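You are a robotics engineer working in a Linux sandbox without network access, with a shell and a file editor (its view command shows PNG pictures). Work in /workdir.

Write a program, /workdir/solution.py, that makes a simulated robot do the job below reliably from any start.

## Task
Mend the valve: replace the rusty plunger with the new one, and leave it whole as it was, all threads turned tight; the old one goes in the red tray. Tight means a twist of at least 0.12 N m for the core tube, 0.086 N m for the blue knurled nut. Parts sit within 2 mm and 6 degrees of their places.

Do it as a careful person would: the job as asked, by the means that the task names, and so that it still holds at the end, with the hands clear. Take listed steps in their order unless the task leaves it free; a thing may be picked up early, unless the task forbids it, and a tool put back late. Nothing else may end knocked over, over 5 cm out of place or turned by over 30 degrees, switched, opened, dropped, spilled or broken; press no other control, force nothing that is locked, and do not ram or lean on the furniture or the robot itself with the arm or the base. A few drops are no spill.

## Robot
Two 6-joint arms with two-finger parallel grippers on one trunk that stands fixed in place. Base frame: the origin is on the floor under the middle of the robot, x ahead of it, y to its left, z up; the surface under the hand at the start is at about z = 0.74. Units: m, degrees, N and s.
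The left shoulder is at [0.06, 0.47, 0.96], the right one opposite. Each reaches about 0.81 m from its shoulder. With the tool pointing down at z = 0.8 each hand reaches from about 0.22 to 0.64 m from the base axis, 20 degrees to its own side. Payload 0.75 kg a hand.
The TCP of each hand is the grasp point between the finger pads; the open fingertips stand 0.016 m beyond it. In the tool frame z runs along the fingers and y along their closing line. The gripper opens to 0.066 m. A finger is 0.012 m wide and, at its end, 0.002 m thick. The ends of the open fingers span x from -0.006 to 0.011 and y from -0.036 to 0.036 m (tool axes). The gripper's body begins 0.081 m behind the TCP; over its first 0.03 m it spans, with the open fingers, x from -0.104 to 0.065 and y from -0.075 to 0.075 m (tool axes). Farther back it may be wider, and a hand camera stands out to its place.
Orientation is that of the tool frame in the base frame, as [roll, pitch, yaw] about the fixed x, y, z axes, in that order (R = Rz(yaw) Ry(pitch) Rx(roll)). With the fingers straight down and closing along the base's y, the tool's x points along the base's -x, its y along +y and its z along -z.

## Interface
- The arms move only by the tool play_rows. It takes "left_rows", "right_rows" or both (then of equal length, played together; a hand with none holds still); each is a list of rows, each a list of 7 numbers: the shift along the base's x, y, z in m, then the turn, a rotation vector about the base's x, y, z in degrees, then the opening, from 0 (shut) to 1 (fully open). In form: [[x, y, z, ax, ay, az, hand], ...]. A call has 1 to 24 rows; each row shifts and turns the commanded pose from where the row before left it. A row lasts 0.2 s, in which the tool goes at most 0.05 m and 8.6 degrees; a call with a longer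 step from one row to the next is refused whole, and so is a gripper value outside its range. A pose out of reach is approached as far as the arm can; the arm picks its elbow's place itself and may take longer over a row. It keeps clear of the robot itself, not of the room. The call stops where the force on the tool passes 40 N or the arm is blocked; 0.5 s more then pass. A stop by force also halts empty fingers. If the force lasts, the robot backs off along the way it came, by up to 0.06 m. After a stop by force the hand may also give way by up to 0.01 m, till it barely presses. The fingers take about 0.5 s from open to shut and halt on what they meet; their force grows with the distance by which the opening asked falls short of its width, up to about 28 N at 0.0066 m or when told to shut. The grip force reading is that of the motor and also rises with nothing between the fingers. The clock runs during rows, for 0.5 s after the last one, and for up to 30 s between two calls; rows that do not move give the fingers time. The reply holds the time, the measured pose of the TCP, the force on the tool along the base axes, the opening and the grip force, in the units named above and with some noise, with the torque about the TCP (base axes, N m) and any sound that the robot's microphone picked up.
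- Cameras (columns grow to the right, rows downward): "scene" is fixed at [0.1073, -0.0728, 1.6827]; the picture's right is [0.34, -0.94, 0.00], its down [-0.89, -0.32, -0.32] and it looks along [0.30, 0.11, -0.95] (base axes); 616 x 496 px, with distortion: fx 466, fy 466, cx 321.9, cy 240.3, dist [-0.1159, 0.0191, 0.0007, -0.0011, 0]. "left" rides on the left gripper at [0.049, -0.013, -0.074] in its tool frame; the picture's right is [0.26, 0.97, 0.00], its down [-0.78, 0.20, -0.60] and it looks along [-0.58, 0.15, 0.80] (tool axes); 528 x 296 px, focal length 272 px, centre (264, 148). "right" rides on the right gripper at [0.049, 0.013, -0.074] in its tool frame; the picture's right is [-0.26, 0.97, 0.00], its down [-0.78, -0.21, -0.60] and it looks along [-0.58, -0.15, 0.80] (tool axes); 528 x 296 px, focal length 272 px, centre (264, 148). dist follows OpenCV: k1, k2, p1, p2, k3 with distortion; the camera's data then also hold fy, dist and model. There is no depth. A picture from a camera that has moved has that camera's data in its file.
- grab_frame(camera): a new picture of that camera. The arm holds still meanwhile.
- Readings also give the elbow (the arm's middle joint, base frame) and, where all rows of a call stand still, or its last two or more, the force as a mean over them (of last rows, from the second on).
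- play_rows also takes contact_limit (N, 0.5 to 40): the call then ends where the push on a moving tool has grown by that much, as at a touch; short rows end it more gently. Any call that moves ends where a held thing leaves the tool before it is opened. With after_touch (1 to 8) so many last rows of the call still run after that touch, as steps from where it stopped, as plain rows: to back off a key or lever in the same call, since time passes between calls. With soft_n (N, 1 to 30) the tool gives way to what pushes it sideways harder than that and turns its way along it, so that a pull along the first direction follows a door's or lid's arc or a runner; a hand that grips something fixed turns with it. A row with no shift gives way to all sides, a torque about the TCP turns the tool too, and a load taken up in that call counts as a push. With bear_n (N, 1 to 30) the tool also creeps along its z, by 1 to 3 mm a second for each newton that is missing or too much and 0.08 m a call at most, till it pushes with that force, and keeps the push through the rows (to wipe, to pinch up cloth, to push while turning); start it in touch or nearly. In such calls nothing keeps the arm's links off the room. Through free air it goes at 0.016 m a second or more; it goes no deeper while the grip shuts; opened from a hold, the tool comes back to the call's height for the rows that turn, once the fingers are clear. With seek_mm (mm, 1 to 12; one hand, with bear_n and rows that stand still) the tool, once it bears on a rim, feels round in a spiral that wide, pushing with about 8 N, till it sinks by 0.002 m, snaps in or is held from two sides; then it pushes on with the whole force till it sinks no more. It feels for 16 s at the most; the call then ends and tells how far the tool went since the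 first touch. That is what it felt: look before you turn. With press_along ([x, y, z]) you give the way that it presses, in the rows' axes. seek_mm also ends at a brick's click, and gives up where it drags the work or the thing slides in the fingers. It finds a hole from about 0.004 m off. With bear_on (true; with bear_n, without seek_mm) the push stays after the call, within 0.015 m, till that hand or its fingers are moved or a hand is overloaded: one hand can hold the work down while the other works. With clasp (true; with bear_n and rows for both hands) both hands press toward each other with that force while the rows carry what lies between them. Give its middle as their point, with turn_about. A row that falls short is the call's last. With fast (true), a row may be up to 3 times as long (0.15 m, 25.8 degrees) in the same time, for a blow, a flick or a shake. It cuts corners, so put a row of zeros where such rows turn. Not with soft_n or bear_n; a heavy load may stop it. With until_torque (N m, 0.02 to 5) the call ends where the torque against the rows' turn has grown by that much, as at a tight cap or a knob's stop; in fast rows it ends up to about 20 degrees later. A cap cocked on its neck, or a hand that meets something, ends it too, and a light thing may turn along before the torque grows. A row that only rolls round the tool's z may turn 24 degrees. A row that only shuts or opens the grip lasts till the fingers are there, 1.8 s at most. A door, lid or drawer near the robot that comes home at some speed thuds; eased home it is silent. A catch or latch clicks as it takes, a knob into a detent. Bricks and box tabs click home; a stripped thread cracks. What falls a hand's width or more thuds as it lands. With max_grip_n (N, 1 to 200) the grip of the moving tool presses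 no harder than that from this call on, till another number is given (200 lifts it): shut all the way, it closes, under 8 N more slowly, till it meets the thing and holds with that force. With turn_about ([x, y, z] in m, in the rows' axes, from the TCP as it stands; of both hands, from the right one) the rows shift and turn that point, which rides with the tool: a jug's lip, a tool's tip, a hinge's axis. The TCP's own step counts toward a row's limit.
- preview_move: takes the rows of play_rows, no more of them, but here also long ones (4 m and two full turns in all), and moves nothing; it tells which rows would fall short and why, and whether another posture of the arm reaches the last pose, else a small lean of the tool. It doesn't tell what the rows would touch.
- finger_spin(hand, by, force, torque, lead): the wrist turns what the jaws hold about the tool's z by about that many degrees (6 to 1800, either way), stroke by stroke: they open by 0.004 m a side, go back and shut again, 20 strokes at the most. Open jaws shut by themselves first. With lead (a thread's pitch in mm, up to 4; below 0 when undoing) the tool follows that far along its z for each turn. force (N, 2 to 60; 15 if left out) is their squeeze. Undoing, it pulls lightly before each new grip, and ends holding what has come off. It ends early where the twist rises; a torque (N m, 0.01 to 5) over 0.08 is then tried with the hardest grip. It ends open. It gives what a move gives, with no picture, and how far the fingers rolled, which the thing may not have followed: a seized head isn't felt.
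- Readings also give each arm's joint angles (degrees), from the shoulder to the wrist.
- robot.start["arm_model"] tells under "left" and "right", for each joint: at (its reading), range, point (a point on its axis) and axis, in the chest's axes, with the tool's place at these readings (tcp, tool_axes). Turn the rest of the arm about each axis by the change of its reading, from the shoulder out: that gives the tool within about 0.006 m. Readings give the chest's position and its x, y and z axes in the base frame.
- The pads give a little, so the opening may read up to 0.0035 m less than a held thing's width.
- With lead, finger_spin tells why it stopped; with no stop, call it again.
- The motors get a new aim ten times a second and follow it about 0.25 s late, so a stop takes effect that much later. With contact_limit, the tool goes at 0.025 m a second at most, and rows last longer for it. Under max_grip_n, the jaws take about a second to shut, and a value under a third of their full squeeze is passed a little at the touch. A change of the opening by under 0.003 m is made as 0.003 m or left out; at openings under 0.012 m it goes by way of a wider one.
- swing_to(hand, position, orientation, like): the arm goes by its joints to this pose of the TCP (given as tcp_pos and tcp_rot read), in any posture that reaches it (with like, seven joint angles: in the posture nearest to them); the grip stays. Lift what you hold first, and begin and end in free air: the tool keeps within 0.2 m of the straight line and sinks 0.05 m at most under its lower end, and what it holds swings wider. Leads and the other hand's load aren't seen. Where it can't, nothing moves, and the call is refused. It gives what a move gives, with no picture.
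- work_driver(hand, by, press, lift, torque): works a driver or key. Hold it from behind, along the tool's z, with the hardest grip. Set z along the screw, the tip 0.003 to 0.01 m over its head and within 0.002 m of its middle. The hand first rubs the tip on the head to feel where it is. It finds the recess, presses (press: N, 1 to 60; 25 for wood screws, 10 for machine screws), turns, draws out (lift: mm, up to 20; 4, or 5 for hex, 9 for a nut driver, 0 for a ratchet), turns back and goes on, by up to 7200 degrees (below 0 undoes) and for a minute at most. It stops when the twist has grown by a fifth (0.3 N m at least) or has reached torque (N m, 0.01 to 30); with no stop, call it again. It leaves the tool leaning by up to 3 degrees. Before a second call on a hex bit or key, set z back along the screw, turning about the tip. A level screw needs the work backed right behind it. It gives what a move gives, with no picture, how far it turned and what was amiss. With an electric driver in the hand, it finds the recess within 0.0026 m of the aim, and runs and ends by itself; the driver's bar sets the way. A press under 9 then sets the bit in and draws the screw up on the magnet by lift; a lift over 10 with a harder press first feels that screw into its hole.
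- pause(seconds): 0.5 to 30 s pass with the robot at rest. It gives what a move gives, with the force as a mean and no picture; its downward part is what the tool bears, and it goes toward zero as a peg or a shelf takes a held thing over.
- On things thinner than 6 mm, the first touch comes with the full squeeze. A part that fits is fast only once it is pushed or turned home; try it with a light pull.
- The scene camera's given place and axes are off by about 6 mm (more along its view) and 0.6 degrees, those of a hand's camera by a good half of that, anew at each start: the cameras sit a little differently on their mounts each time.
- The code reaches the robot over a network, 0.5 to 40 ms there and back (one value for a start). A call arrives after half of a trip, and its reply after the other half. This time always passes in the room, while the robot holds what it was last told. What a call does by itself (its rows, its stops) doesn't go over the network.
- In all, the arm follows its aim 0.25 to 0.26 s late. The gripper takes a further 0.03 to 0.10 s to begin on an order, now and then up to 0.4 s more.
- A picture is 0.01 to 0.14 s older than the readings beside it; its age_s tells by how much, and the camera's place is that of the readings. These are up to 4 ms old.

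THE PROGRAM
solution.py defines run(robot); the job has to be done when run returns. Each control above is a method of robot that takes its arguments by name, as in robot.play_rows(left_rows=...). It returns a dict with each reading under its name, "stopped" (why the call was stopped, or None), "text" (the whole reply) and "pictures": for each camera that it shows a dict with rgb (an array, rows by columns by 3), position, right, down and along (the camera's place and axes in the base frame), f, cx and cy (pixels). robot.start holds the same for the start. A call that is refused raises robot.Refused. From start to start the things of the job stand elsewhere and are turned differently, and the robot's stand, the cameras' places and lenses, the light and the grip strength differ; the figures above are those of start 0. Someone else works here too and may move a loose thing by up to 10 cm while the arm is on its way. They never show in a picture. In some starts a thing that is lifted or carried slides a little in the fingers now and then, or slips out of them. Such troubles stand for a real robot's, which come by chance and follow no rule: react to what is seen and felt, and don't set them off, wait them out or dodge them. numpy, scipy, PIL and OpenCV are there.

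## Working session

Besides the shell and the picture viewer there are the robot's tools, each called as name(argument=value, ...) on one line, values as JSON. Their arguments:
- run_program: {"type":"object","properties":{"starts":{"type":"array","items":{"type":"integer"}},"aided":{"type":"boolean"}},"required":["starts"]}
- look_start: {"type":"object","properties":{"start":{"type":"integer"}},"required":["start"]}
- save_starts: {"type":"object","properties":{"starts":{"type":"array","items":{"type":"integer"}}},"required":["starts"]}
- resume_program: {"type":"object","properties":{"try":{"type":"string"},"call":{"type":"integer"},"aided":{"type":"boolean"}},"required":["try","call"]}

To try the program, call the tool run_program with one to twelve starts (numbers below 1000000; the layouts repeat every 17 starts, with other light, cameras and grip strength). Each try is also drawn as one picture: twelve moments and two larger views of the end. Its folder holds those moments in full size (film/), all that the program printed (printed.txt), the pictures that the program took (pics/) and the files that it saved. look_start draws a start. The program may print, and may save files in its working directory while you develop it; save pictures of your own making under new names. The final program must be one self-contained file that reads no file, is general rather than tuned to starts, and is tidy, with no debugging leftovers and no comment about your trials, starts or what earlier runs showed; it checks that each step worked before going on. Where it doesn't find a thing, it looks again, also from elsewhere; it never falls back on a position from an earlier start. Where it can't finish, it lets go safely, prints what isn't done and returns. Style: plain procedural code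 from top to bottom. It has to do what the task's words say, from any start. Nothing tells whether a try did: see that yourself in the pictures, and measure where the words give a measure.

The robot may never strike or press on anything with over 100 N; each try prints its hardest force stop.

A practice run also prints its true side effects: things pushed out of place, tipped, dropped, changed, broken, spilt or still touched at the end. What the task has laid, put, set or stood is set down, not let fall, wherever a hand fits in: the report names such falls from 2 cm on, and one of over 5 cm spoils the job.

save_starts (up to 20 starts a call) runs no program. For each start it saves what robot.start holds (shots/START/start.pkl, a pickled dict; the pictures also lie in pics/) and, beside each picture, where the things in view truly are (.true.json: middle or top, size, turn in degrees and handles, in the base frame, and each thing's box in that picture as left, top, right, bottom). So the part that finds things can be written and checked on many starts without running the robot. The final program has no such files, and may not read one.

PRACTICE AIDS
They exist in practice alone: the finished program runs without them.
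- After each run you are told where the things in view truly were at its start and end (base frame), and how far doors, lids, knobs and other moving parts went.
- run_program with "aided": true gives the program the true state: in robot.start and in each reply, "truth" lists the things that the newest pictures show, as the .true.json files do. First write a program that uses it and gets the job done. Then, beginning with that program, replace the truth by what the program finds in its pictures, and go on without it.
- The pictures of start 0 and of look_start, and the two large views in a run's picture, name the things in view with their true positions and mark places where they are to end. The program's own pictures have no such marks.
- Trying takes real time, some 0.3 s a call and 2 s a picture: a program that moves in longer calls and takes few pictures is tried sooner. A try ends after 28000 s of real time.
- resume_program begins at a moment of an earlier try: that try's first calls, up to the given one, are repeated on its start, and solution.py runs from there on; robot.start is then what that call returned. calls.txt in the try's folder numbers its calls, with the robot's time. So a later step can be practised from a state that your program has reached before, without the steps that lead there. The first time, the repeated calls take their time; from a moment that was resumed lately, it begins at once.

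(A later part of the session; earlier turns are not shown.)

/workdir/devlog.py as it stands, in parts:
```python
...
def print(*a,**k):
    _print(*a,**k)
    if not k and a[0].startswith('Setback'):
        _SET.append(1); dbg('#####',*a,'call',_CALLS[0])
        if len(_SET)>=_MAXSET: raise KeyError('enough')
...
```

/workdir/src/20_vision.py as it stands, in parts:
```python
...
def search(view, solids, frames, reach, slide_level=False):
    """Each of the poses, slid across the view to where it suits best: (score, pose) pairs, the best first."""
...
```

```bash
cd /workdir; cat src/60_handling.py src/80_job.py
```

```text
# ---------------------------------------------------------------- taking and placing

PAD = np.array([3.6, 0, 12.5]) * MM  # the middle of the finger pads near their ends, in the tool's frame
LEANS = [0, 10, -10, 20, -20, 30, -30, 38, -38, 45, -45, 50, -50]  # in degrees
SLIGHT_LEANS = [0, 6, -6]  # enough to help a stretched arm
WOUND = 160 * DEG  # the last joint's angle at either end of a turning stroke


def holding(part, lean):
    """A part's pose in the tool when the fingers take it with a lean against its axis."""
    pad = PAD * [0, 1, 1] if part.thread and not lean else PAD  # a part that is to be turned goes on the tool's axis
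    return pose(pad, Y * (np.pi + lean)) @ pose(-Z * (part.tip + 3.5 * MM + 2.5 * MM * abs(np.sin(lean))))


def jaws_for(width):
    return min(width * 1.25 + 9 * MM, FULL_OPENING)


def all_round(point, turn=np.eye(3)):
    """Poses at a point with every heading."""
    return [pose(point, Z * yaw) @ pose(turn=turn) for yaw in np.arange(0, 360, 15) * DEG]


def best_place(job, part, hold, frames, wrist=0.0, later=()):
    """Of the poses at which a part may be put, the one that best suits its hold and one of some later ones.

    Gives its cost and the pose.
    """
    points = hand_points(jaws_for(part.width))

    def cost(frame, hold):
        return awkwardness(job, frame @ inverse(hold), points, part, wrist)

    costs = [max(cost(frame, hold), min((cost(frame, other) for other in later), default=0)) for frame in frames]
    return min(costs), frames[np.argmin(costs)]


def best_hold(job, part, goals, leans, wrist=0.0):
    """The hold that suits both where a part is and where it is to go: its cost and the hold."""
    frame, points, best = whereabouts(job, part), hand_points(jaws_for(part.width)), (np.inf, None)
    spins = np.arange(0, 360, 15 if upright(frame) and part is not job.coil else 180) * DEG
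    others = standing_about(job, part)

    def cost_of_taking(hold):
        tool = frame @ inverse(hold)
        eye = (shifted(tool, Z * 0.03) @ job.arm.mount)[:3, 3]
        unseen = hidden(place(frame, Z * part.height * np.c_[[0.5, 0.75, 1]]), eye, others, 0).mean()
        return awkwardness(job, tool, points, part) + 2 * unseen * (not part.seated)

    for lean in np.array(leans) * DEG:
        leaning = (0.6 + 2 * abs(np.sin(lean))) * (upright(frame) and lean != 0)
        if leaning < best[0] - 0.3:
            holds = [holding(part, lean) @ pose(turn=Z * spin) for spin in spins]
            for cost, hold in sorted(((cost_of_taking(hold), hold) for hold in holds), key=lambda pair: pair[0])[:2]:
                cost += leaning + best_place(job, part, hold, goals, wrist)[0]
                best = (cost, hold) if cost < best[0] else best
    return best


def sighted(job, thing, view, reach):
    """The pose in a view of a thing that is to be taken or filled."""
    if thing.seated:
        return seat_of(thing, valve_in(job, view))
    frame = seen_at(job, thing, view, thing.pose, reach)
    if frame is None:
        lose(thing, thing.pose)
        raise Setback(f"the {thing.name} is not where it was")
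    thing.pose = thing.last_seen = frame
    return frame


def shut_on(job, part, width):
    """Shut the jaws, and give whether they hold something of a width."""
    set_jaws(job.arm, 0, max_grip_n=part.squeeze)
    set_jaws(job.arm, 0)
    return width - 4 * MM < job.arm.opening < width + 1.5 * MM


def lift(job, part, hold):
    """Draw a part that the fingers have taken with a hold straight up and out of where it was."""
    arm, rise = job.arm, part.entry + 6 * MM if part.seated else 12 * MM
    lose(part, arm.tool @ hold)
    job.held, job.hold = part, shifted(hold, -Y * middle(part, hold)[1])
    move(arm, shifted(arm.tool, Z * rise), speed=6 * MM)


def grasp(job, part, hold):
    """Shut the fingers on a part, looking at it on the way down. Gives the hold as it has turned out."""
    arm, frame = job.arm, whereabouts(job, part)
    axis = frame[:3, 2]
    if not part.seated:
        over = vantage(job, aloft(job, frame @ inverse(hold)), middle(part, frame), part)
        frame = sighted(job, part, view_from(job, over), 15)
    travel(job, aloft(job, frame @ inverse(hold)))
    set_jaws(arm, jaws_for(part.width))
    move(arm, above(job, frame @ inverse(hold), place(frame, part.corners)[:, 2].max() + 10 * MM), still=2)
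    frame = sighted(job, part, look(arm), 8)
    if axis @ frame[:3, 2] < 0.9:
        raise Setback(f"the {part.name} lies another way than it seemed to")
    tool = above(job, frame @ inverse(hold), floor_under(job, frame[:3, 3]) + 1 * MM)
    if lower(arm, in_reach(arm, tool, PAD, FULL_REACH), PAD) > 4 * MM:
        raise Setback(f"the fingers met something on their way down to the {part.name}")
    if not shut_on(job, part, part.width):
        lose(part, frame)
        raise Setback(f"the fingers missed the {part.name}")
    actual = inverse(arm.tool) @ frame
    hold = nudged(hold, step_between(hold, actual) * np.eye(6)[4])  # the pads square the part, but for its lean
    return shifted(hold, middle(part, actual) - middle(part, hold))


def take(job, part, hold):
    lift(job, part, grasp(job, part, hold))


def check_hold(job, view):
    """Find how the held part sits in the fingers now: it may have slid or swivelled between the pads."""
    part, spread = job.held, [1.2 * MM, 0.3 * MM, 1.2 * MM, 0.2 * DEG, 1.0 * DEG, 0.1 * DEG]
    local = SimpleNamespace(**{**vars(view), "camera": job.arm.mount, "blockers": moved(fingers(view.opening), pose())})
    if part is job.spring:
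        local.image, local.maps = filled_red(view.image), None
    down = -view.tool[2, :3]

    def merit(score, hold):
        change = step_between(job.hold, hold)
        slide = middle(part, hold) - middle(part, job.hold)
        return score - 0.3 * np.linalg.norm(change[3:]) - 5 * np.linalg.norm(slide) - 10 * np.linalg.norm(
            np.cross(slide, down))

    swivelled = [pose(PAD + down * slide, Y * turn) @ pose(-PAD) @ job.hold
                 for turn in np.arange(-40, 41, 8) * DEG for slide in np.arange(-4, 17, 4) * MM]
    guesses = sorted(search(local, part.solids, swivelled, 6), key=lambda guess: -merit(*guess))[:4]
    fits = [fit([local], part.solids, shifted(guess, -Y * middle(part, guess)[1]), spread)
            for guess in [job.hold] + [guess for _, guess in guesses]]
    found = max(fits, key=lambda found: merit(found.score, found.pose))
    if found.score > 0.22:
        job.hold = found.pose
    return found.score > 0.22


def hover(job, frame):
    """Carry the held part to where the camera sees a pose that it is to have, and look how it is held. Gives the view."""
    view = view_from(job, vantage(job, aloft(job, frame @ inverse(job.hold)), middle(job.held, frame)))
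    check_hold(job, view)
    return view


def release(job):
    """Open the fingers and take them up clear of the part."""
    arm = job.arm
    let_go(arm, jaws_for(arm.opening))
    job.held = None
    move(arm, shifted(arm.tool, Z * 0.02), speed=7 * MM)


def put_down(job, frame):
    """Lower the held part to a pose until it rests there, let go, and see that it has stayed."""
    arm, part = job.arm, job.held
    tool = frame @ inverse(job.hold)
    travel(job, shifted(tool, Z * 0.028))
    gap = lower(arm, shifted(tool, -Z * 7 * MM), job.hold[:3, 3], careful=12 * MM, press=3.5)
    if gap > 15 * MM:
        raise Setback(f"the {part.name} met something on its way down")
    part.pose = grounded(job, part, arm.tool @ job.hold, middle(part, arm.tool @ job.hold))
    release(job)
    move(arm, above(job, arm.tool, place(part.pose, part.corners)[:, 2].max() + 10 * MM), still=2)
    sighted(job, part, look(arm), 8)


def is_clear(job, view, spot):
    """Whether a view shows bare table round a spot."""
    odd, _ = unexplained(job, view_for(job, None, view))
    disc = silhouette(view, moved([prism(polygon(56), 0, 1)], pose(spot)))
    return odd[disc].sum() < 0.08 * disc.sum()


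def park(job):
    """Set the held part down on a free spot, standing if its hold allows that, so that it is handy to take again."""
    part, choices = job.held, []
    if job.hold[2, 2] < -0.5:
        turn, later = np.eye(3), [holding(part, 0) @ pose(turn=Z * np.arctan2(*job.hold[1, :2]))]
    else:
        turn = (pointing(Z, 0) @ job.hold)[:3, :3]
        later = [holding(part, lean * DEG) @ pose(turn=Z * spin) for lean in (50, -50) for spin in (0, np.pi)]
    for rank, spot in enumerate(free_spots(job)):
        frames = [grounded(job, part, frame, spot) for frame in all_round(spot, turn)]
        cost, frame = best_place(job, part, job.hold, frames, later=later)
        choices.append((cost + 0.15 * rank, spot, frame))
    for cost, spot, frame in sorted(choices, key=lambda choice: choice[0]):
        if cost < 5 and is_clear(job, hover(job, frame), spot):
            return put_down(job, frame)
    raise Setback(f"there is no room to put the {part.name} down")


def shift(job, part):
    """Move a part that is awkward to take to a free spot, and stand it up there if it lies.

    To stand it up, the hand leans one way as it takes the part and the other way as it sets it down.
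    """
    spot = free_spots(job)[0]
    standing = upright(part.pose)
    cost, hold = best_hold(job, part, all_round(spot), LEANS if standing else [45, -45, 40, -40, 50, -50, 55, -55])
    if cost > 5 and not standing:
        hold = best_hold(job, part, all_round(spot + Z * part.width / 2, part.pose[:3, :3]), [90, -90])[1]
    take(job, part, hold)
    park(job)


def fetch(job, part, goals, leans, wrist=0.0):
    """Pick a part up with a hold that suits its goal, shifting it first where that needs it."""
    for shifts in range(4):
        if upright(whereabouts(job, part)):
            cost, hold = best_hold(job, part, goals, leans, wrist)
            tool = whereabouts(job, part) @ inverse(hold)
            if part.seated or shifts and cost < 6 or awkwardness(job, tool, hand_points(jaws_for(part.width)), part) < 2.2:
                return take(job, part, hold)
        shift(job, part)
    raise Setback(f"the {part.name} can't be taken the right way")


def seats_for(job, part):
    """The poses that a part may have in the valve."""
    seat = job.valve @ part.seat
    return [seat] if part is job.coil else all_round(seat[:3, 3])


def askew(job):
    """Whether the held part has slid too far out of the hold that it was taken with to be fitted."""
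    part, tilt = job.held, np.arccos(-job.hold[2, 2])
    if part.thread:
        return tilt > 5 * DEG or abs(middle(part, job.hold)[0]) > 2.5 * MM
    return tilt > 12 * DEG


def insert(job):
    """Lower the held part into the valve as far as it goes without turning."""
    arm, part = job.arm, job.held
    frame = best_place(job, part, job.hold, seats_for(job, part), WOUND if part.thread else 0)[1]
    seen = check_hold(job, view_from(job, aloft(job, frame @ inverse(job.hold))))
    for aside in [0 * X] + [level(angle) * 1.3 * MM for angle in np.array([0, 180, 90, 270]) * DEG]:
        over = shifted(frame @ inverse(job.hold), Z * (part.entry + 9 * MM))
        move(arm, in_reach(arm, over, reach=FULL_REACH), still=2)
        view = look(arm)
        if not (check_hold(job, view) or seen) or askew(job):
            raise Setback(f"the {part.name} has slid in the fingers")
        there = shifted(valve_in(job, view) @ inverse(job.valve) @ frame, aside)
        bottom = job.hold[:3, 3]
        gap = lower(arm, in_reach(arm, there @ inverse(job.hold), bottom, FULL_REACH), bottom,
                    careful=part.entry + 2 * MM, guided=part.guided, press=5)
        if gap < part.slack:
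            job.held, part.seated, part.spin = None, True, heading((inverse(job.valve @ part.seat) @ frame)[:3, 0])
            return
    raise Setback(f"the {part.name} doesn't go in")


def square_coil(job):
    """Turn the coil on the tube to face the way it did at first."""
    coil, seat = job.coil, job.valve @ job.coil.seat
    hold = grasp(job, coil, best_hold(job, coil, [seat], [0])[1])
    there = job.arm.tool @ hold @ pose(turn=-Z * coil.spin)
    settle(job.arm, there @ inverse(hold), within=2 * MM, height=2 * MM, tries=3)
    nudge(job.arm, job.arm.aim + wrist_swing(job.arm, there @ inverse(hold), PAD, sideways=False))
    release(job)
# ---------------------------------------------------------------- the job

def clear_away_right_arm(job):
    move(new_arm(job.arm.robot, "right"), pointing([0.3, -0.33, TABLE + 0.32], 0))


def strip(job):
    """Take off the nut, the coil, the core tube and the spring, and set them aside."""
    for part in (job.nut, job.coil, job.tube, job.spring):
        locate(job, part)
        if part.seated:
            if part.thread:
                unscrew(job, part)
            else:
                fetch(job, part, all_round(free_spots(job)[0]), SLIGHT_LEANS)
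            park(job)


def discard(job):
    """Stand the rusty plunger in the tray."""
    part, tray = job.old, job.tray

    def in_tray():
        return all_round(tray.pose[:3, 3] + Z * 4 * MM)

    locate(job, tray)
    locate(job, part)
    while part.seated or not within(tray.pose, middle(part, part.pose), [40, 28]):
        fetch(job, part, in_tray(), LEANS)
        sighted(job, tray, hover(job, best_place(job, part, job.hold, in_tray())[1]), 15)
        put_down(job, best_place(job, part, job.hold, in_tray())[1])


def confirm(job, part):
    if not in_valve(job, part):
        lose(part, seat_of(part, job.valve))
        raise Setback(f"the {part.name} isn't in its place")


def refit(job, part):
    """Put a part into the valve, tighten it if it has a thread, and see that it sits right."""
    if part.fitted:
        return
    locate(job, part)
    if not part.seated:
        entries = [shifted(seat, Z * part.entry) for seat in seats_for(job, part)]
        fetch(job, part, entries, [0] if part.thread else SLIGHT_LEANS, WOUND if part.thread else 0)
        insert(job)
        if part.thread:
            start_thread(job, part)
        else:
            release(job)
    if part.thread:
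        tighten(job, part)
    confirm(job, part)
    part.fitted = True


def true_up_coil(job):
    """See that the coil faces the way it did at first, and turn it back where it doesn't."""
    coil, nut = job.coil, job.nut
    for _ in range(4):
        confirm(job, coil)
        if abs(coil.spin) < (4.5 if nut.seated else 2.0) * DEG:
            return
        if nut.seated:
            nut.fitted = False
            slacken(job, nut)
        square_coil(job)
        if nut.seated:
            refit(job, nut)
    raise Setback("the coil doesn't stay square to the valve")


def rebuild(job):
    """Put in the new plunger, the spring, the core tube, the coil and the nut."""
    for part in (job.new, job.spring, job.tube, job.coil):
        refit(job, part)
    true_up_coil(job)
    refit(job, job.nut)
    true_up_coil(job)


def free_hand(job):
    """Leave the hand empty and up in the clear, with what it held set down."""
    arm, part = job.arm, job.held
    if part is not None:
        set_jaws(arm, 0)
        if arm.opening > part.width / 2:
            move(arm, aloft(job, arm.tool), speed=8 * MM)
            return park(job)
        lose(part, arm.tool @ job.hold)
        job.held = None
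    if arm.grip == 0:
        let_go(arm, jaws_for(arm.opening))
    if job.valve is not None:
        move(arm, aloft(job, arm.tool), speed=0.015)


def persevere(job, step, tries):
    """Do a step, taking it up again after each setback. Gives whether it was done."""
    for again in range(tries):
        try:
            if again:
                free_hand(job)
            step(job)
            return True
        except (Setback, job.arm.robot.Refused) as setback:
            print("Setback:", setback)
    return False


def withdraw(job):
    free_hand(job)
    move(job.arm, in_reach(job.arm, above(job, job.arm.tool, TABLE + 0.24)))


def run(robot):
    job = new_job(robot)
    steps = [("move the right arm aside", clear_away_right_arm, 1),
             ("find the valve, the tray and the new plunger", survey, 2),
             ("take the valve apart", strip, 10),
             ("put the rusty plunger in the tray", discard, 8),
             ("rebuild the valve with the new plunger", rebuild, 16)]
    while steps and persevere(job, *steps[0][1:]):
        steps.pop(0)
    persevere(job, withdraw, 3)
    print("Not done: " + "; ".join(words for words, _, _ in steps) if steps else "The valve is mended.")
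```

```bash
cd /workdir; cat devlog.py; cat lg.sh sb.sh dv.py; ls runs | tail -30
```

```text
import pickle as _pk, os as _os, functools as _ft
np.set_printoptions(suppress=True,precision=1,linewidth=200)
_LOG=open('dev.txt','w'); _VIEWS=[]; _TRUTH={}; _DEPTH=[0]; _CALLS=[0]; _JOB=[None]; _STACK=[]
def dbg(*a): print('  '*_DEPTH[0]+' '.join(str(x) for x in a),file=_LOG,flush=True)
U6=np.array([1e3]*3+[57.3]*3)
def _job_state():
    job=_JOB[0]; d=dict(vars(job)); d['arm']={a:b for a,b in vars(job.arm).items() if a not in('robot','reply')}
    d['things']=[{a:b for a,b in vars(t).items() if a not in('colour','solids','corners')} for t in job.things]
    d['held']=job.held and job.held.name
    for k in 'nut coil tube spring old new tray holder cells bare into_clutter'.split(): d.pop(k,None)
    return d
def restore(job,d,maps=None):
    for k,v in d.items():
        if k=='arm': vars(job.arm).update(v)
        elif k=='things':
            for t,s in zip(job.things,v): vars(t).update(s)
        elif k=='held': job.held=next((t for t in job.things if t.name==v),None)
        else: setattr(job,k,v)
    if maps: vars(job).update(maps)
_look=look
def look(arm):
    v=_look(arm); _CALLS[0]+=1; d=dict(vars(v)); d['image']=cv2.imencode('.png',d['image'].astype(np.uint8))[1]; d['t']=arm.reply['t']; d['job']=_job_state(); d['stack']=list(_STACK); d['truth']=dict(_TRUTH)
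    _os.makedirs('views',exist_ok=True); _pk.dump(d,open(f'views/{len(_VIEWS):03d}.pkl','wb')); dbg('look',len(_VIEWS),'call',_CALLS[0]); _VIEWS.append(1)
    return v
_drive=drive
def drive(arm,aims,still=1,**o):
    try: return _drive(arm,aims,still,**o)
    finally:
        r=arm.reply; h=arm.hand
        dbg('. ',r['t'],arm.tool[:3,3]*1e3,'tilt',arm.tool[:2,2]*57.3,'q6 %.0f'%(arm.joints[5]/DEG),'F',r[h+'_contact_force'],'Tz',r[h+'_torque'][2],'op',r[h+'_opening'],r[h+'_grip_force'],r['stopped'] or '',extra(r))
_note=note
def note(arm,reply):
    if reply is not getattr(arm,'reply',None) and reply is not arm.robot.start: _CALLS[0]+=1
    _TRUTH.update({t['name']:t for t in reply.get('truth',[])}); return _note(arm,reply)
def extra(r):
    return ' / '.join(l for l in r['text'].split('\n') if not l.startswith(('t:','left_','right_','chest','left joints','right joints','stopped','truth')))[:200]
def _show(x):
    if isinstance(x,np.ndarray) and x.shape==(4,4): return '<%s z%s y%.0f>'%(x[:3,3]*1e3,(x[:3,2]*100).round().astype(int),heading(x[:3,0])/DEG)
    if isinstance(x,(float,np.floating)): return '%.4g'%x
    if isinstance(x,(bool,np.bool_,int,str)) or x is None: return str(x)
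    if isinstance(x,tuple): return '('+', '.join(map(_show,x))+')'
    if hasattr(x,'name'): return x.name
    if hasattr(x,'score'): return 'fit %.2f m%.2f n%d %s'%(x.score,getattr(x,'merit',0),x.count,_show(x.pose))
    if isinstance(x,list) and x and hasattr(x[0],'score'): return ' | '.join(map(_show,x[:3]))
    return ''
def _trace(name,quiet=False):
    f=globals()[name]
    def g(*a,**k):
        head=name+' '+' '.join(s for s in map(_show,a) if s)
        if not quiet: dbg('>',head,'call',_CALLS[0])
        _DEPTH[0]+=1; _STACK.append(name)
        try: r=f(*a,**k)
        except Setback as e: _DEPTH[0]-=1; _STACK.pop(); dbg('!',name,e); raise
        _DEPTH[0]-=1; _STACK.pop()
        if quiet: dbg('=',head,'->',_show(r))
        elif r is not None: dbg('<',name,_show(r))
        return r
    globals()[name]=g
for _n in 'survey strip discard rebuild free_hand study_valve hunt recognise in_valve take park put_down insert shift fetch grasp square_coil slacken refit true_up_coil unscrew tighten start_thread grip_thread stroke_in lower'.split(): _trace(_n)
for _n in 'spot_valve leads convincing best_hold comes_off shut_on is_clear settle'.split(): _trace(_n,True)
_fit=fit
def fit(*a,**k):
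    r=_fit(*a,**k); _fit.last=r; return r
_check_hold=check_hold
def check_hold(job,view):
    h=job.hold; r=_check_hold(job,view); dbg('= hold',job.held.name,r,_show(job.hold),'chg',step_between(h,job.hold)*U6); return r
_valve_in=valve_in
def valve_in(job,view):
    r=_valve_in(job,view); dbg('= valve %.2f n%d'%(_fit.last.score,_fit.last.count),step_between(job.valve,_fit.last.pose)*U6); return r
_new_job=new_job
def new_job(robot):
    _JOB[0]=_new_job(robot); return _JOB[0]
_map=map_table
def map_table(job,views):
    _map(job,views); _pk.dump(dict(cells=job.cells,bare=job.bare,into_clutter=job.into_clutter),open('maps.pkl','wb'))
_match=match
def match(*a,**k):
    r=_match(*a,**k)
    if _STACK and _STACK[-1] in('in_valve','grip_thread','study_valve'): dbg('= match',_show(r))
    return r
_SET=[]; _print=print; _MAXSET=6
def print(*a,**k):
    _print(*a,**k)
    if not k and a[0].startswith('Setback'):
        _SET.append(1); dbg('#####',*a,'call',_CALLS[0])
        if len(_SET)>=_MAXSET: raise KeyError('enough')
_run=run
def run(robot):
    try: _run(robot)
    except KeyError as e:
        if 'enough' not in str(e): raise
    _pk.dump(_TRUTH,open('truth.pkl','wb'))
#!/bin/bash
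# lg.sh run [from-pattern] [lines]
f=/workdir/runs/$1/dev.txt
sed -n "/${2:-survey}/,\$p" $f | grep -v '^ *\. ' | grep -v -e 'look ' -e settle -e '> lower' -e '= valve' -e '< grip_thread' -e 'shut_on.*True'| head -${3:-60} | cut -c1-150
#!/bin/bash
# sb.sh run [context]: what led to each setback
./lg.sh $1 '> survey' 5000 | grep -v -e '^ *!' -e '> take' -e '> fetch' -e '> refit' -e '> free_hand' -e '> rebuild' | grep -B${2:-7} "#####" | sed 's/^ *//; s/; the commanded pose is now the measured one//'
import glob, pickle, sys, numpy as np, cv2
from PIL import Image
exec(compile(''.join(open(f).read() for f in sorted(glob.glob('/workdir/src/[0-8]*.py'))),'lib','exec'))
np.set_printoptions(suppress=True,precision=2,linewidth=200)
def draw(view,items,scale=3,crop=None,color=(255,255,0),auto=None):
    v=cv2.resize(np.clip(view.image,0,255).astype(np.uint8),None,fx=scale,fy=scale,interpolation=cv2.INTER_CUBIC); allp=[]
    for solids,frame in items:
        _,px,_=visible_edges(view,solids,frame,3); allp.append(px)
        for p in px: cv2.circle(v,(int((p[0]+.5)*scale),int((p[1]+.5)*scale)),1 if scale>2.5 else 0,color,-1)
    if auto:
        c=np.concatenate(allp); c=(c.min(0)+c.max(0))/2 if len(c) else np.array([264,148]); 
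        v=np.pad(v,((auto[1],auto[1]),(auto[0],auto[0]),(0,0))); x=int(c[0]*scale+auto[0]/2); y=int(c[1]*scale+auto[1]/2); v=v[y:y+auto[1],x:x+auto[0]]
    if crop: v=v[int(crop[1]*scale):int(crop[3]*scale),int(crop[0]*scale):int(crop[2]*scale)]
    return np.ascontiguousarray(v[::-1,::-1])
def tile(T,cols=3,out='/workdir/v/a.png'):
    T=list(T)
    while len(T)%cols: T.append(np.zeros_like(T[0]))
    Image.fromarray(np.vstack([np.hstack(T[i:i+cols]) for i in range(0,len(T),cols)])).save(out)
def tune(make,params,cases,steps=(1,0.5,0.25,0.12),refit=None,keys=None):
    """coordinate search on shape params; cases: list of [view,frame]"""
    def score(p):
        S=make(**p); t=0;n=0
        for view,frame in cases:
            _,px,nn=visible_edges(view,S,frame)
            if len(px)<2: continue
            o,s=edge_peaks(view,px,nn,3); t+=((s*np.exp(-0.5*(o/1.0)**2)).max(1)-0.35).sum(); n+=len(px)
        return t
    p=dict(params); best=score(p)
    for st in steps:
        for k in (keys or p):
            for sg in (1,-1):
                while True:
                    q=dict(p); q[k]+=sg*st; s=score(q)
                    if s>best: best,p=s,q
                    else: break
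        if refit: refit(make(**p)); best=score(p)
    return {k:round(v,2) for k,v in p.items()}
def lv(run,k):
    d=pickle.load(open(f'/workdir/runs/{run}/views/{k:03d}.pkl','rb')); d['image']=d['image'].astype(np.float32); return SimpleNamespace(**d)
U6=np.array([1e3]*3+[57.3]*3)
def runs(pat): return sorted(glob.glob(f'/workdir/runs/{pat}'))
def load(run):
    d,k=pickle.load(open(f'{run}/a.pkl','rb')); arm=SimpleNamespace(**d); V=[]
    for f in sorted(glob.glob(f'{run}/views/*.pkl')):
        x=pickle.load(open(f,'rb')); x['image']=x['image'].astype(np.float32); x['maps']=None; V.append(SimpleNamespace(**x))
    return arm,V,k
def replace(arm,v):
    v.tool=true_tool(arm,v.joints,v.read,arm.errors); v.camera=v.tool@arm.mount; v.blockers=moved(fingers(v.opening),v.tool); return v
exec(compile(''.join(open('/workdir/devlog.py').read().split('def restore')[1].split('_look=look')[0].join(['def restore',''])),'dl','exec'))
def getview(run,k):
    run=run if run.startswith('/') else runs(run+'*')[0]
    d=pickle.load(open(f'{run}/views/{k:03d}.pkl','rb')); d['image']=cv2.imdecode(d['image'],1).astype(np.float32); d['maps']=d['colours']=None
    global new_arm; keep=new_arm; new_arm=lambda r,h:SimpleNamespace(); job=new_job(None); new_arm=keep
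    import os
    restore(job,d.pop('job'),pickle.load(open(f'{run}/maps.pkl','rb')) if os.path.exists(f'{run}/maps.pkl') else None)
    return job,placed(job.arm,SimpleNamespace(**d))
def allviews(run):
    run=run if run.startswith('/') else runs(run+'*')[0]
    for k in range(len(glob.glob(f'{run}/views/*.pkl'))): yield (k,*getview(run,k))
def localview(job,v): return SimpleNamespace(**{**vars(v),'camera':job.arm.mount,'blockers':moved(fingers(v.opening),pose())})
030_start31
030_start33
030_start40
030_start47
030_start49
031_start1
032_start1
032_start3
033_start1
033_start3
034_start1
034_start3
035_start12
035_start14
035_start16
035_start5
035_start7
035_start9
036_start0
036_start10
036_start11
036_start12
036_start13
036_start15
036_start16
036_start2
036_start4
036_start6
036_start8
036_start9
```

```bash
cd /workdir; grep -n "#####" runs/036_start*/dev.txt | cut -c1-170; sed -n '/> grasp core tube/,/shut_on/p' runs/036_start10/dev.txt | head -40 | cut -c1-170
```

```text
runs/036_start0/dev.txt:151:##### Setback: stopped in row 4 (left hand): the held thing left the tool; the commanded pose is now the measured one call 112
runs/036_start0/dev.txt:378:##### Setback: stopped in row 4 (left hand): the arm was blocked; the commanded pose is now the measured one call 273
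runs/036_start0/dev.txt:387:##### Setback: stopped in row 9 (left hand): the force on the tool passed its limit at 40 N (the readings are from after the stop); the comman
runs/036_start0/dev.txt:550:##### Setback: there is no room to put the spring down call 392
runs/036_start0/dev.txt:557:##### Setback: there is no room to put the spring down call 394
runs/036_start0/dev.txt:564:##### Setback: there is no room to put the spring down call 396
runs/036_start10/dev.txt:745:##### Setback: the core tube has slid in the fingers call 535
runs/036_start10/dev.txt:820:##### Setback: the core tube has slid in the fingers call 583
runs/036_start10/dev.txt:905:##### Setback: the core tube has slid in the fingers call 641
runs/036_start11/dev.txt:508:##### Setback: there is no room to put the spring down call 377
runs/036_start11/dev.txt:515:##### Setback: there is no room to put the spring down call 379
runs/036_start11/dev.txt:522:##### Setback: there is no room to put the spring down call 381
runs/036_start11/dev.txt:529:##### Setback: there is no room to put the spring down call 383
runs/036_start11/dev.txt:536:##### Setback: there is no room to put the spring down call 385
runs/036_start11/dev.txt:543:##### Setback: there is no room to put the spring down call 387
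runs/036_start12/dev.txt:766:##### Setback: the spring is not where it was call 567
runs/036_start13/dev.txt:714:##### Setback: the core tube is not where it was call 508
runs/036_start13/dev.txt:1121:##### Setback: the nut has slid in the fingers call 812
runs/036_start15/dev.txt:236:##### Setback: stopped in row 5 (left hand): the held thing left the tool; the commanded pose is now the measured one call 169
runs/036_start15/dev.txt:1108:##### Setback: the nut has slid in the fingers call 812
runs/036_start16/dev.txt:573:##### Setback: the new plunger lies another way than it seemed to call 407
runs/036_start16/dev.txt:648:##### Setback: stopped in row 2 (left hand): the force on the tool passed its limit at 40 N (the readings are from after the stop); the comma
runs/036_start16/dev.txt:680:##### Setback: the new plunger lies another way than it seemed to call 481
runs/036_start16/dev.txt:746:##### Setback: the new plunger is not where it was call 519
runs/036_start16/dev.txt:792:##### Setback: the new plunger is not where it was call 543
runs/036_start16/dev.txt:843:##### Setback: the new plunger is not where it was call 574
runs/036_start2/dev.txt:485:##### Setback: the fingers missed the spring call 353
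runs/036_start9/dev.txt:339:##### Setback: stopped in row 3 (left hand): the held thing left the tool; the commanded pose is now the measured one call 256
runs/036_start9/dev.txt:438:##### Setback: the coil is nowhere to be seen call 338
runs/036_start9/dev.txt:536:##### Setback: the coil is nowhere to be seen call 421
runs/036_start9/dev.txt:633:##### Setback: the coil is nowhere to be seen call 503
runs/036_start9/dev.txt:729:##### Setback: the coil is nowhere to be seen call 584
runs/036_start9/dev.txt:826:##### Setback: the coil is nowhere to be seen call 666
        > grasp core tube <[-0.  0. 44.] z[   0    0 -100] y150> call 510
          .  708.3 [318.  233.2 875. ] tilt [ 0.4 -0.4] q6 -4 F [3.5, -2.4, -1.6] Tz 0.05 op 0.0659 0.0  
          .  709.2 [320.1 231.2 874.6] tilt [ 0.9 -0.7] q6 -4 F [-3.4, 2.2, 0.6] Tz 0.03 op 0.0659 0.1  
          look 50 call 513
          = convincing fit 0.74 m0.63 n130 <[319.8 231.7 740. ] z[  0   1 100] y-18> -> True
          .  710.3 [319.9 230.8 871.2] tilt [ 0.4 -0.4] q6 -7 F [-2.9, 1.5, 0.8] Tz 0.0 op 0.0659 0.1  
          .  711.4 [318.4 232.  870. ] tilt [-0.1 -0.1] q6 -6 F [-2.0, 1.3, 0.5] Tz 0.02 op 0.0659 0.0  
          .  714.8 [318.8 231.5 870.1] tilt [-0.1 -0.2] q6 -7 F [-1.7, 1.2, -0.5] Tz -0.03 op 0.0299 0.1  
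          .  716.2 [320.6 232.4 832.6] tilt [0.1 0. ] q6 -7 F [1.0, -0.9, 2.2] Tz -0.02 op 0.0299 0.0  
          look 51 call 518
          = convincing fit 0.74 m0.64 n187 <[319.6 231.6 739.9] z[  0   0 100] y-16> -> True
          > lower <[319.4 231.7 783.9] z[   0    0 -100] y134> call 518
            .  717.4 [319.3 232.3 824.7] tilt [ 0.  -0.3] q6 -5 F [-0.7, -0.9, 2.5] Tz 0.01 op 0.0299 0.0  
            .  718.5 [318.3 233.9 816.3] tilt [-0.3  0.1] q6 -4 F [0.5, -0.9, 1.5] Tz 0.07 op 0.0299 0.1  
            .  719.7 [317.3 232.9 808.3] tilt [-0.5 -0.2] q6 -5 F [0.0, -1.4, 2.0] Tz 0.0 op 0.0299 0.1  
            .  720.8 [318.3 233.1 799.8] tilt [-0.2 -0.2] q6 -5 F [0.2, 0.5, 1.2] Tz 0.1 op 0.0299 0.0  
            .  721.9 [318.6 233.1 792. ] tilt [-0.1 -0.2] q6 -4 F [-0.5, -0.4, 0.9] Tz 0.07 op 0.0299 0.0  
            .  723.0 [318.  233.4 787.1] tilt [-0.2 -0.2] q6 -5 F [1.2, -0.9, 2.2] Tz 0.07 op 0.0299 0.1  
            .  724.1 [317.3 232.7 783.5] tilt [-0.2 -0.6] q6 -6 F [-0.1, 0.9, 1.2] Tz -0.02 op 0.0299 0.0  
          < lower -0.0003946
            .  725.3 [317.7 233.5 783.4] tilt [-0.1 -0.4] q6 -6 F [-0.9, 1.0, 5.5] Tz -0.06 op 0.0166 33.0  
            .  726.2 [317.6 233.5 783.4] tilt [-0.1 -0.4] q6 -6 F [-0.7, 0.2, 4.8] Tz -0.02 op 0.0166 32.6  
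          = shut_on core tube 0.0176 -> True
        > grasp core tube <[-0.  0. 44.] z[   0    0 -100] y150> call 553
          .  764.8 [316.6  69.2 870.9] tilt [-0.7  0.9] q6 -4 F [0.1, 0.6, -2.2] Tz -0.04 op 0.0292 0.0  
          .  765.9 [315.5  68.8 871.2] tilt [-0.8  0.5] q6 -4 F [2.2, -4.2, -1.0] Tz 0.06 op 0.0292 0.1  
          .  767.0 [315.7  69.7 870. ] tilt [-0.6  0.5] q6 -4 F [3.2, -5.3, -1.6] Tz 0.09 op 0.0292 0.0  
          .  768.1 [314.7  70.8 870.3] tilt [-1.   0.8] q6 -5 F [2.5, -3.2, -2.5] Tz 0.01 op 0.0659 0.0  
          .  769.1 [318.   62.5 873.5] tilt [ 0.7 -0.6] q6 -5 F [-1.6, 3.9, -0.4] Tz 0.06 op 0.0659 0.1  
          .  770.2 [318.   63.6 873.6] tilt [ 0.3 -0.6] q6 -4 F [-2.4, 3.4, 1.0] Tz 0.05 op 0.0659 0.1  
          look 56 call 560
          = convincing fit 0.68 m0.63 n141 <[319.   63.3 740.2] z[ -1   1 100] y-32> -> True
          .  771.5 [319.1  63.2 870.2] tilt [ 0.3 -0.3] q6 -6 F [-3.4, 3.3, -0.3] Tz 0.05 op 0.0659 0.1  
          .  772.6 [319.3  63.2 870.2] tilt [ 0.4 -0.2] q6 -6 F [-2.7, 2.0, 0.6] Tz 0.06 op 0.031 0.1  
          .  773.9 [319.   64.3 833.8] tilt [ 0.4 -0.3] q6 -6 F [0.3, -0.2, 2.1] Tz -0.03 op 0.031 0.0  
          look 57 call 564
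          = convincing fit 0.70 m0.63 n186 <[318.7  63.4 740.2] z[ -1   1 100] y-31> -> True
          > lower <[318.5  63.7 784.2] z[   1   -1 -100] y119> call 564
            .  775.2 [318.5  64.7 825.4] tilt [ 0.4 -0.3] q6 -4 F [0.6, -1.0, 1.4] Tz 0.05 op 0.031 0.1  
            .  776.3 [317.3  65.5 818.2] tilt [ 0.1 -0.1] q6 -4 F [1.5, -1.2, 1.6] Tz 0.09 op 0.031 0.1  
```

```bash
cd /workdir; sed -n 120,160p runs/036_start0/dev.txt | cut -c1-190; echo ......; sed -n 345,395p runs/036_start0/dev.txt | cut -c1-190
```

```text
    .  162.7 [421.7  93.  878.3] tilt [-1.2  0.2] q6 158 F [2.8, -3.0, -7.7] Tz -0.14 op 0.0262 28.1  
    .  163.8 [420.3  92.7 880.9] tilt [-1.7  0.4] q6 158 F [-1.4, 0.9, -2.5] Tz -0.05 op 0.0442 0.1  
    > grip_thread nut -2.793 call 91
      .  164.7 [421.7  91.3 906.4] tilt [-1.4 -0.1] q6 158 F [1.1, -0.9, -2.4] Tz -0.09 op 0.0442 0.0  
      .  177.4 [421.3  91.2 902.8] tilt [0.7 0.2] q6 -160 F [5.4, -6.4, -0.2] Tz 0.1 op 0.0442 0.1  
      .  178.5 [419.7  90.6 903.6] tilt [0.1 0.2] q6 -162 F [-2.3, 2.2, -1.8] Tz 0.05 op 0.0442 0.0  
      .  179.4 [419.9  90.6 903.8] tilt [0.1 0.2] q6 -162 F [-2.3, 1.0, -1.0] Tz 0.06 op 0.0442 0.1  
      > lower <[422.1  92.8 874.1] z[   0    0 -100] y-26> call 97
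        .  180.6 [422.1  90.2 901.3] tilt [ 0.7 -0. ] q6 -161 F [0.4, -1.4, 1.1] Tz 0.05 op 0.0442 0.1  
        .  181.7 [422.4  92.  896.3] tilt [1.  0.4] q6 -161 F [-0.4, -0.2, 1.3] Tz 0.04 op 0.0442 0.1  
        .  182.9 [422.   92.8 889.4] tilt [0.6 0.7] q6 -162 F [0.0, -0.5, 1.2] Tz 0.04 op 0.0442 0.1  
        .  184.0 [421.   93.9 883.5] tilt [0.6 0.8] q6 -161 F [0.6, -1.8, 1.1] Tz 0.1 op 0.0442 0.1  
        .  185.1 [421.5  93.6 879.3] tilt [0.4 0.4] q6 -161 F [1.7, -1.0, 1.6] Tz 0.05 op 0.0442 0.1  
        .  186.3 [421.7  92.9 874.2] tilt [0.5 0.2] q6 -161 F [0.6, -1.3, 1.4] Tz 0.07 op 0.0442 0.0  
      < lower 9.613e-05
      .  187.2 [421.9  93.5 873.8] tilt [0.5 0.4] q6 -161 F [0.8, -1.2, 1.1] Tz -0.08 op 0.0442 0.0  
      look 18 call 105
      = valve 0.69 n301 [ 0.2  0.4  0.2  0.1  0.  -0.1]
        .  188.5 [422.2  93.2 873.7] tilt [0.3 0.2] q6 -160 F [-0.9, -0.2, 0.0] Tz 0.06 op 0.0442 0.0  
      = settle <[422.4  93.1 874.3] z[   0    0 -100] y-25> -> True
        .  189.6 [421.5  92.8 873.5] tilt [0.3 0.1] q6 -160 F [1.8, -2.3, 2.8] Tz 0.08 op 0.0269 28.2  
        .  190.5 [421.5  92.8 873.5] tilt [0.4 0. ] q6 -160 F [1.5, -2.9, 2.7] Tz 0.06 op 0.0269 28.6  
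      = shut_on nut 0.028 -> True
    < grip_thread <[422.4  93.1 855.3] z[  0   0 100] y89>
    .  194.7 [421.8  92.6 874.9] tilt [-0.4  0.4] q6 159 F [2.0, -2.7, 5.2] Tz -0.06 op 0.0269 27.9  
      .  195.8 [421.8  92.6 874.9] tilt [-0.7  0.2] q6 158 F [-1.4, 2.1, -5.0] Tz -0.09 op 0.0269 28.1  
      .  197.1 [421.4  93.5 880.7] tilt [-1.3  0.7] q6 158 F [-0.7, 1.0, -8.6] Tz -0.06 op 0.0265 26.9  
    = comes_off  -> True
    .  198.2 [425.   91.5 904. ] tilt [-0.6  0.1] q6 158 F [1.3, -0.4, -2.3] Tz -0.07 op 0.0 22.1 stopped in row 4 (left hand): the held thing left the tool; the commanded pose is now the me
  ! unscrew stopped in row 4 (left hand): the held thing left the tool; the commanded pose is now the measured one
! strip stopped in row 4 (left hand): the held thing left the tool; the commanded pose is now the measured one
##### Setback: stopped in row 4 (left hand): the held thing left the tool; the commanded pose is now the measured one call 112
> free_hand  call 112
  .  199.1 [425.   91.3 904.2] tilt [-0.5 -0. ] q6 158 F [2.3, -2.1, 0.9] Tz 0.04 op 0.0 21.5  
  .  200.3 [425.   91.2 904.1] tilt [-0.6 -0.1] q6 158 F [-1.3, 0.2, -0.2] Tz -0.09 op 0.0 21.9  
  .  201.4 [424.9  91.1 904.1] tilt [-0.6 -0.1] q6 158 F [0.5, 0.9, 0.6] Tz -0.07 op 0.01 0.0  
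  .  202.5 [425.1  91.7 904.2] tilt [-0.6  0.1] q6 158 F [-2.1, 2.6, -1.4] Tz -0.07 op 0.01 0.0  
> strip  call 116
  > in_valve nut call 116
    .  203.9 [424.7  91.5 904.3] tilt [-0.7  0. ] q6 158 F [-2.8, 3.6, -0.3] Tz -0.11 op 0.066 0.0  
    .  210.7 [400.6 108.1 925.5] tilt [-0.2  0.1] q6 -1 F [5.0, -4.5, -0.8] Tz 0.08 op 0.066 0.1  
......
      > lower <[422.1  92.8 820.4] z[   0    0 -100] y-26> call 251
        .  393.9 [422.6  92.8 885.1] tilt [-0.4  0.3] q6 -161 F [-0.6, 0.0, 0.6] Tz 0.03 op 0.0528 0.0  
        .  395.0 [421.1  93.5 875.5] tilt [-1.   0.6] q6 -162 F [0.8, -0.2, 1.5] Tz 0.09 op 0.0528 0.1  
        .  396.1 [421.9  93.9 866.6] tilt [-0.7  0.6] q6 -162 F [-1.3, 1.6, 0.8] Tz 0.06 op 0.0528 0.0  
        .  397.3 [422.1  93.1 855.6] tilt [-0.8  0.5] q6 -162 F [0.9, -0.5, 2.1] Tz 0.08 op 0.0528 0.0  
        .  398.4 [421.4  93.3 844.7] tilt [-1.1  0.8] q6 -162 F [-0.3, 0.0, 0.8] Tz 0.08 op 0.0528 0.1  
        .  399.6 [421.6  93.4 833.7] tilt [-0.9  0.7] q6 -162 F [0.8, -1.9, 0.6] Tz 0.05 op 0.0528 0.0  
        .  400.7 [420.1  93.9 822.4] tilt [-1.   0.8] q6 -162 F [0.5, 0.5, 1.0] Tz 0.07 op 0.0528 0.1  
        .  401.8 [421.3  92.9 820.8] tilt [-0.5  0.4] q6 -162 F [1.2, -1.0, 0.3] Tz 0.08 op 0.0528 0.1  
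      < lower 0.000415
      .  402.8 [421.2  92.9 820.5] tilt [-0.5  0.3] q6 -161 F [3.5, -2.0, -0.5] Tz -0.07 op 0.0528 0.1  
      look 29 call 261
      = valve 0.58 n422 [ 0.3  0.5  0.6  0.1  0.1 -0.2]
      = match fit 0.69 m0.00 n314 <[422.3  93.2 795.8] z[  1   0 100] y89>
        .  404.9 [420.8  93.8 818.3] tilt [-0.3  0.3] q6 -137 F [2.4, -2.3, -1.3] Tz -0.09 op 0.0528 0.0  
        .  406.0 [420.   95.1 818.5] tilt [-0.4  0.9] q6 -136 F [0.1, 0.6, -1.8] Tz 0.05 op 0.0528 0.0  
        .  407.0 [421.   93.1 819.2] tilt [-0.3  0.2] q6 -137 F [2.3, -2.0, -2.1] Tz 0.04 op 0.0528 0.2  
        .  408.1 [422.1  92.8 821. ] tilt [-0.4  0.1] q6 -137 F [0.7, -1.7, -3.1] Tz 0.04 op 0.0528 0.1  
      = settle <[422.4  93.2 821. ] z[   0    0 -100] y-1> -> True
        .  409.2 [422.   92.7 821.2] tilt [-0.4  0.1] q6 -137 F [-1.2, -0.2, -2.2] Tz 0.03 op 0.0354 27.5  
        .  410.2 [422.   92.7 821.2] tilt [-0.4  0.1] q6 -137 F [-1.4, 0.6, -2.1] Tz 0.08 op 0.0354 28.3  
      = shut_on core tube 0.036 -> True
    < grip_thread <[422.4  93.2 796. ] z[  0   0 100] y89>
    .  413.9 [422.2  92.7 822.8] tilt [-1.4 -0.2] q6 159 F [2.8, -5.3, 0.1] Tz -0.1 op 0.0355 28.1  
      .  415.1 [422.2  92.7 823. ] tilt [-1.9 -0.2] q6 158 F [0.0, 1.1, -5.3] Tz -0.12 op 0.0355 28.0  
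      .  416.4 [422.   93.2 828.3] tilt [-2.7  0.3] q6 158 F [-3.6, 4.0, -12.4] Tz -0.14 op 0.0355 27.8  
    = comes_off  -> True
    .  418.8 [421.8  92.8 845.6] tilt [-4.   1.6] q6 158 F [3.2, -3.4, -37.0] Tz 0.01 op 0.0177 28.0  
  > park  call 271
    .  420.8 [422.5  92.  873.7] tilt [-5.3  2.7] q6 158 F [12.4, -10.3, -19.6] Tz -0.05 op 0.0089 28.2  
    .  422.1 [422.9  92.3 874.6] tilt [-5.2  1.6] q6 148 F [-4.7, 4.1, -2.6] Tz -0.1 op 0.0089 28.4 stopped in row 4 (left hand): the arm was blocked; the commanded pose is now the measured 
  ! park stopped in row 4 (left hand): the arm was blocked; the commanded pose is now the measured one
! strip stopped in row 4 (left hand): the arm was blocked; the commanded pose is now the measured one
##### Setback: stopped in row 4 (left hand): the arm was blocked; the commanded pose is now the measured one call 273
> free_hand  call 273
  .  423.0 [422.9  92.3 874.6] tilt [-5.2  1.7] q6 148 F [-3.0, 5.0, -2.2] Tz -0.1 op 0.0089 27.5  stops so far: 1
  .  423.9 [422.8  92.4 875.4] tilt [-5.3  2. ] q6 148 F [-1.9, 1.9, -9.4] Tz -0.09 op 0.0088 27.9  stops so far: 1
  > park  call 275
    .  426.0 [422.9  92.6 876.5] tilt [-5.4  2.1] q6 148 F [-2.8, 2.7, -11.1] Tz -0.09 op 0.0087 28.3  stops so far: 1
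    .  428.2 [422.2  98.1 881.3] tilt [-1.1 -0.1] q6 111 F [-4.7, 3.9, 1.0] Tz -0.08 op 0.0 15.6 stopped in row 9 (left hand): the force on the tool passed its limit at 40 N (the readings ar
  ! park stopped in row 9 (left hand): the force on the tool passed its limit at 40 N (the readings are from after the stop); the commanded pose is now the measured one
! free_hand stopped in row 9 (left hand): the force on the tool passed its limit at 40 N (the readings are from after the stop); the commanded pose is now the measured one
##### Setback: stopped in row 9 (left hand): the force on the tool passed its limit at 40 N (the readings are from after the stop); the commanded pose is now the measured one call 277
> free_hand  call 277
  .  429.1 [422.3  98.  881.4] tilt [-1.2 -0. ] q6 111 F [-4.4, 4.3, 0.3] Tz -0.09 op 0.0 15.0  stops so far: 2, the hardest at 40 N
  .  430.2 [422.6  97.2 881.4] tilt [-1.1 -0.3] q6 111 F [-1.6, 0.3, 1.3] Tz -0.05 op 0.0 14.9  stops so far: 2, the hardest at 40 N
  .  431.2 [422.3  97.5 881.4] tilt [-1.2 -0.2] q6 111 F [-2.3, 3.1, 1.2] Tz -0.09 op 0.008 0.1  stops so far: 2, the hardest at 40 N
  .  432.3 [423.   97.  881.3] tilt [-1.1 -0.3] q6 112 F [-1.6, 1.5, 0.9] Tz -0.06 op 0.008 0.1  stops so far: 2, the hardest at 40 N
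> strip  call 281
  > in_valve core tube call 281
    .  433.7 [422.3  97.6 881.4] tilt [-1.3 -0. ] q6 112 F [-4.5, 4.1, 0.2] Tz -0.01 op 0.0656 0.1  stops so far: 2, the hardest at 40 N
```

```bash
cd /workdir; for r in runs/036_start*; do echo $r; grep -B2 '= comes_off' $r/dev.txt | grep -v '^--' | awk '{printf "%s\n",$0}' | python3 -c "
import sys,re
L=[l for l in sys.stdin]
o=[]
for i in range(0,len(L),3):
    z=[float(re.search(r'\[\s*([-\d.]+)\s+([-\d.]+)\s+([-\d.]+)\s*\]',l).group(3)) for l in L[i:i+2]]
    f=[float(re.search(r'F \[.*?, .*?, (.*?)\]',l).group(1)) for l in L[i:i+2]]
    o.append('%.1f/%.0f%s'%(z[1]-z[0],f[1],'*' if 'True' in L[i+2] else ''))
print(' '.join(o))
"; done
```

```text
runs/036_start0
1.0/-13 2.7/-13 5.8/-9* 1.6/-13 0.9/-14 3.5/-12 8.6/-3* 5.3/-12* 2.5/-14 0.1/-17 9.2/-4*
runs/036_start10
1.1/-17 1.3/-15 0.8/-16 0.9/-18 1.6/-17 0.9/-15 4.8/-3* 0.4/-18 0.8/-18 0.3/-20 6.6/-4* 1.9/-16 1.6/-15
runs/036_start11
2.6/-13 3.7/-12 1.7/-15 2.9/-12 3.7/-13 0.4/-14 9.8/-2* 0.4/-16 0.2/-16 0.1/-18 5.1/-4*
runs/036_start12
0.1/-18 1.2/-19 2.0/-18 1.3/-18 2.1/-20 0.4/-17 11.0/-3* 0.2/-18 0.2/-18 0.2/-25 5.8/-4* 0.1/-17 1.4/-19
runs/036_start13
1.2/-14 0.8/-17 0.9/-15 0.8/-18 1.6/-15 1.4/-17 10.6/-3* 0.0/-18 1.0/-19 0.0/-20 4.7/-4* 0.7/-12 1.2/-16
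runs/036_start15
0.9/-17 0.4/-9 1.3/-14 1.2/-16 2.6/-13 0.9/-15 6.5/-3* 0.2/-20 3.0/-16 1.8/-18 4.8/-4* 2.6/-14 0.2/-16
runs/036_start16
1.4/-15 1.7/-15 0.7/-18 1.5/-14 1.7/-16 2.6/-13 10.8/-3* 0.2/-18 0.4/-21 1.1/-20 4.7/-4*
runs/036_start2
0.8/-22 1.7/-23 0.3/-21 0.6/-21 0.5/-22 1.3/-21 8.0/-3* 0.0/-23 0.2/-24 -0.1/-26 10.6/-5* 0.1/-20 0.1/-15
runs/036_start4
1.3/-20 1.0/-17 0.3/-18 2.1/-16 1.5/-18 1.7/-21 5.7/-4* 0.1/-16 0.3/-21 0.2/-21 8.2/-4* 0.5/-18 0.5/-16
runs/036_start6
0.1/-16 0.1/-16 0.1/-18 1.6/-20 1.7/-21 0.2/-18 7.8/-3* 0.0/-15 0.0/-14 0.0/-18 2.9/-5 4.1/-4* 0.1/-20 0.2/-18
runs/036_start8
1.4/-13 1.2/-16 1.9/-15 2.8/-16 1.5/-14 1.9/-14 5.4/-4* 0.3/-19 0.3/-20 1.0/-19 3.4/-5 7.9/-5* 1.5/-15 0.6/-14
runs/036_start9
0.1/-3 0.1/-0 0.3/-13 0.4/-12 0.4/-16 0.3/-14 5.5/1*
```

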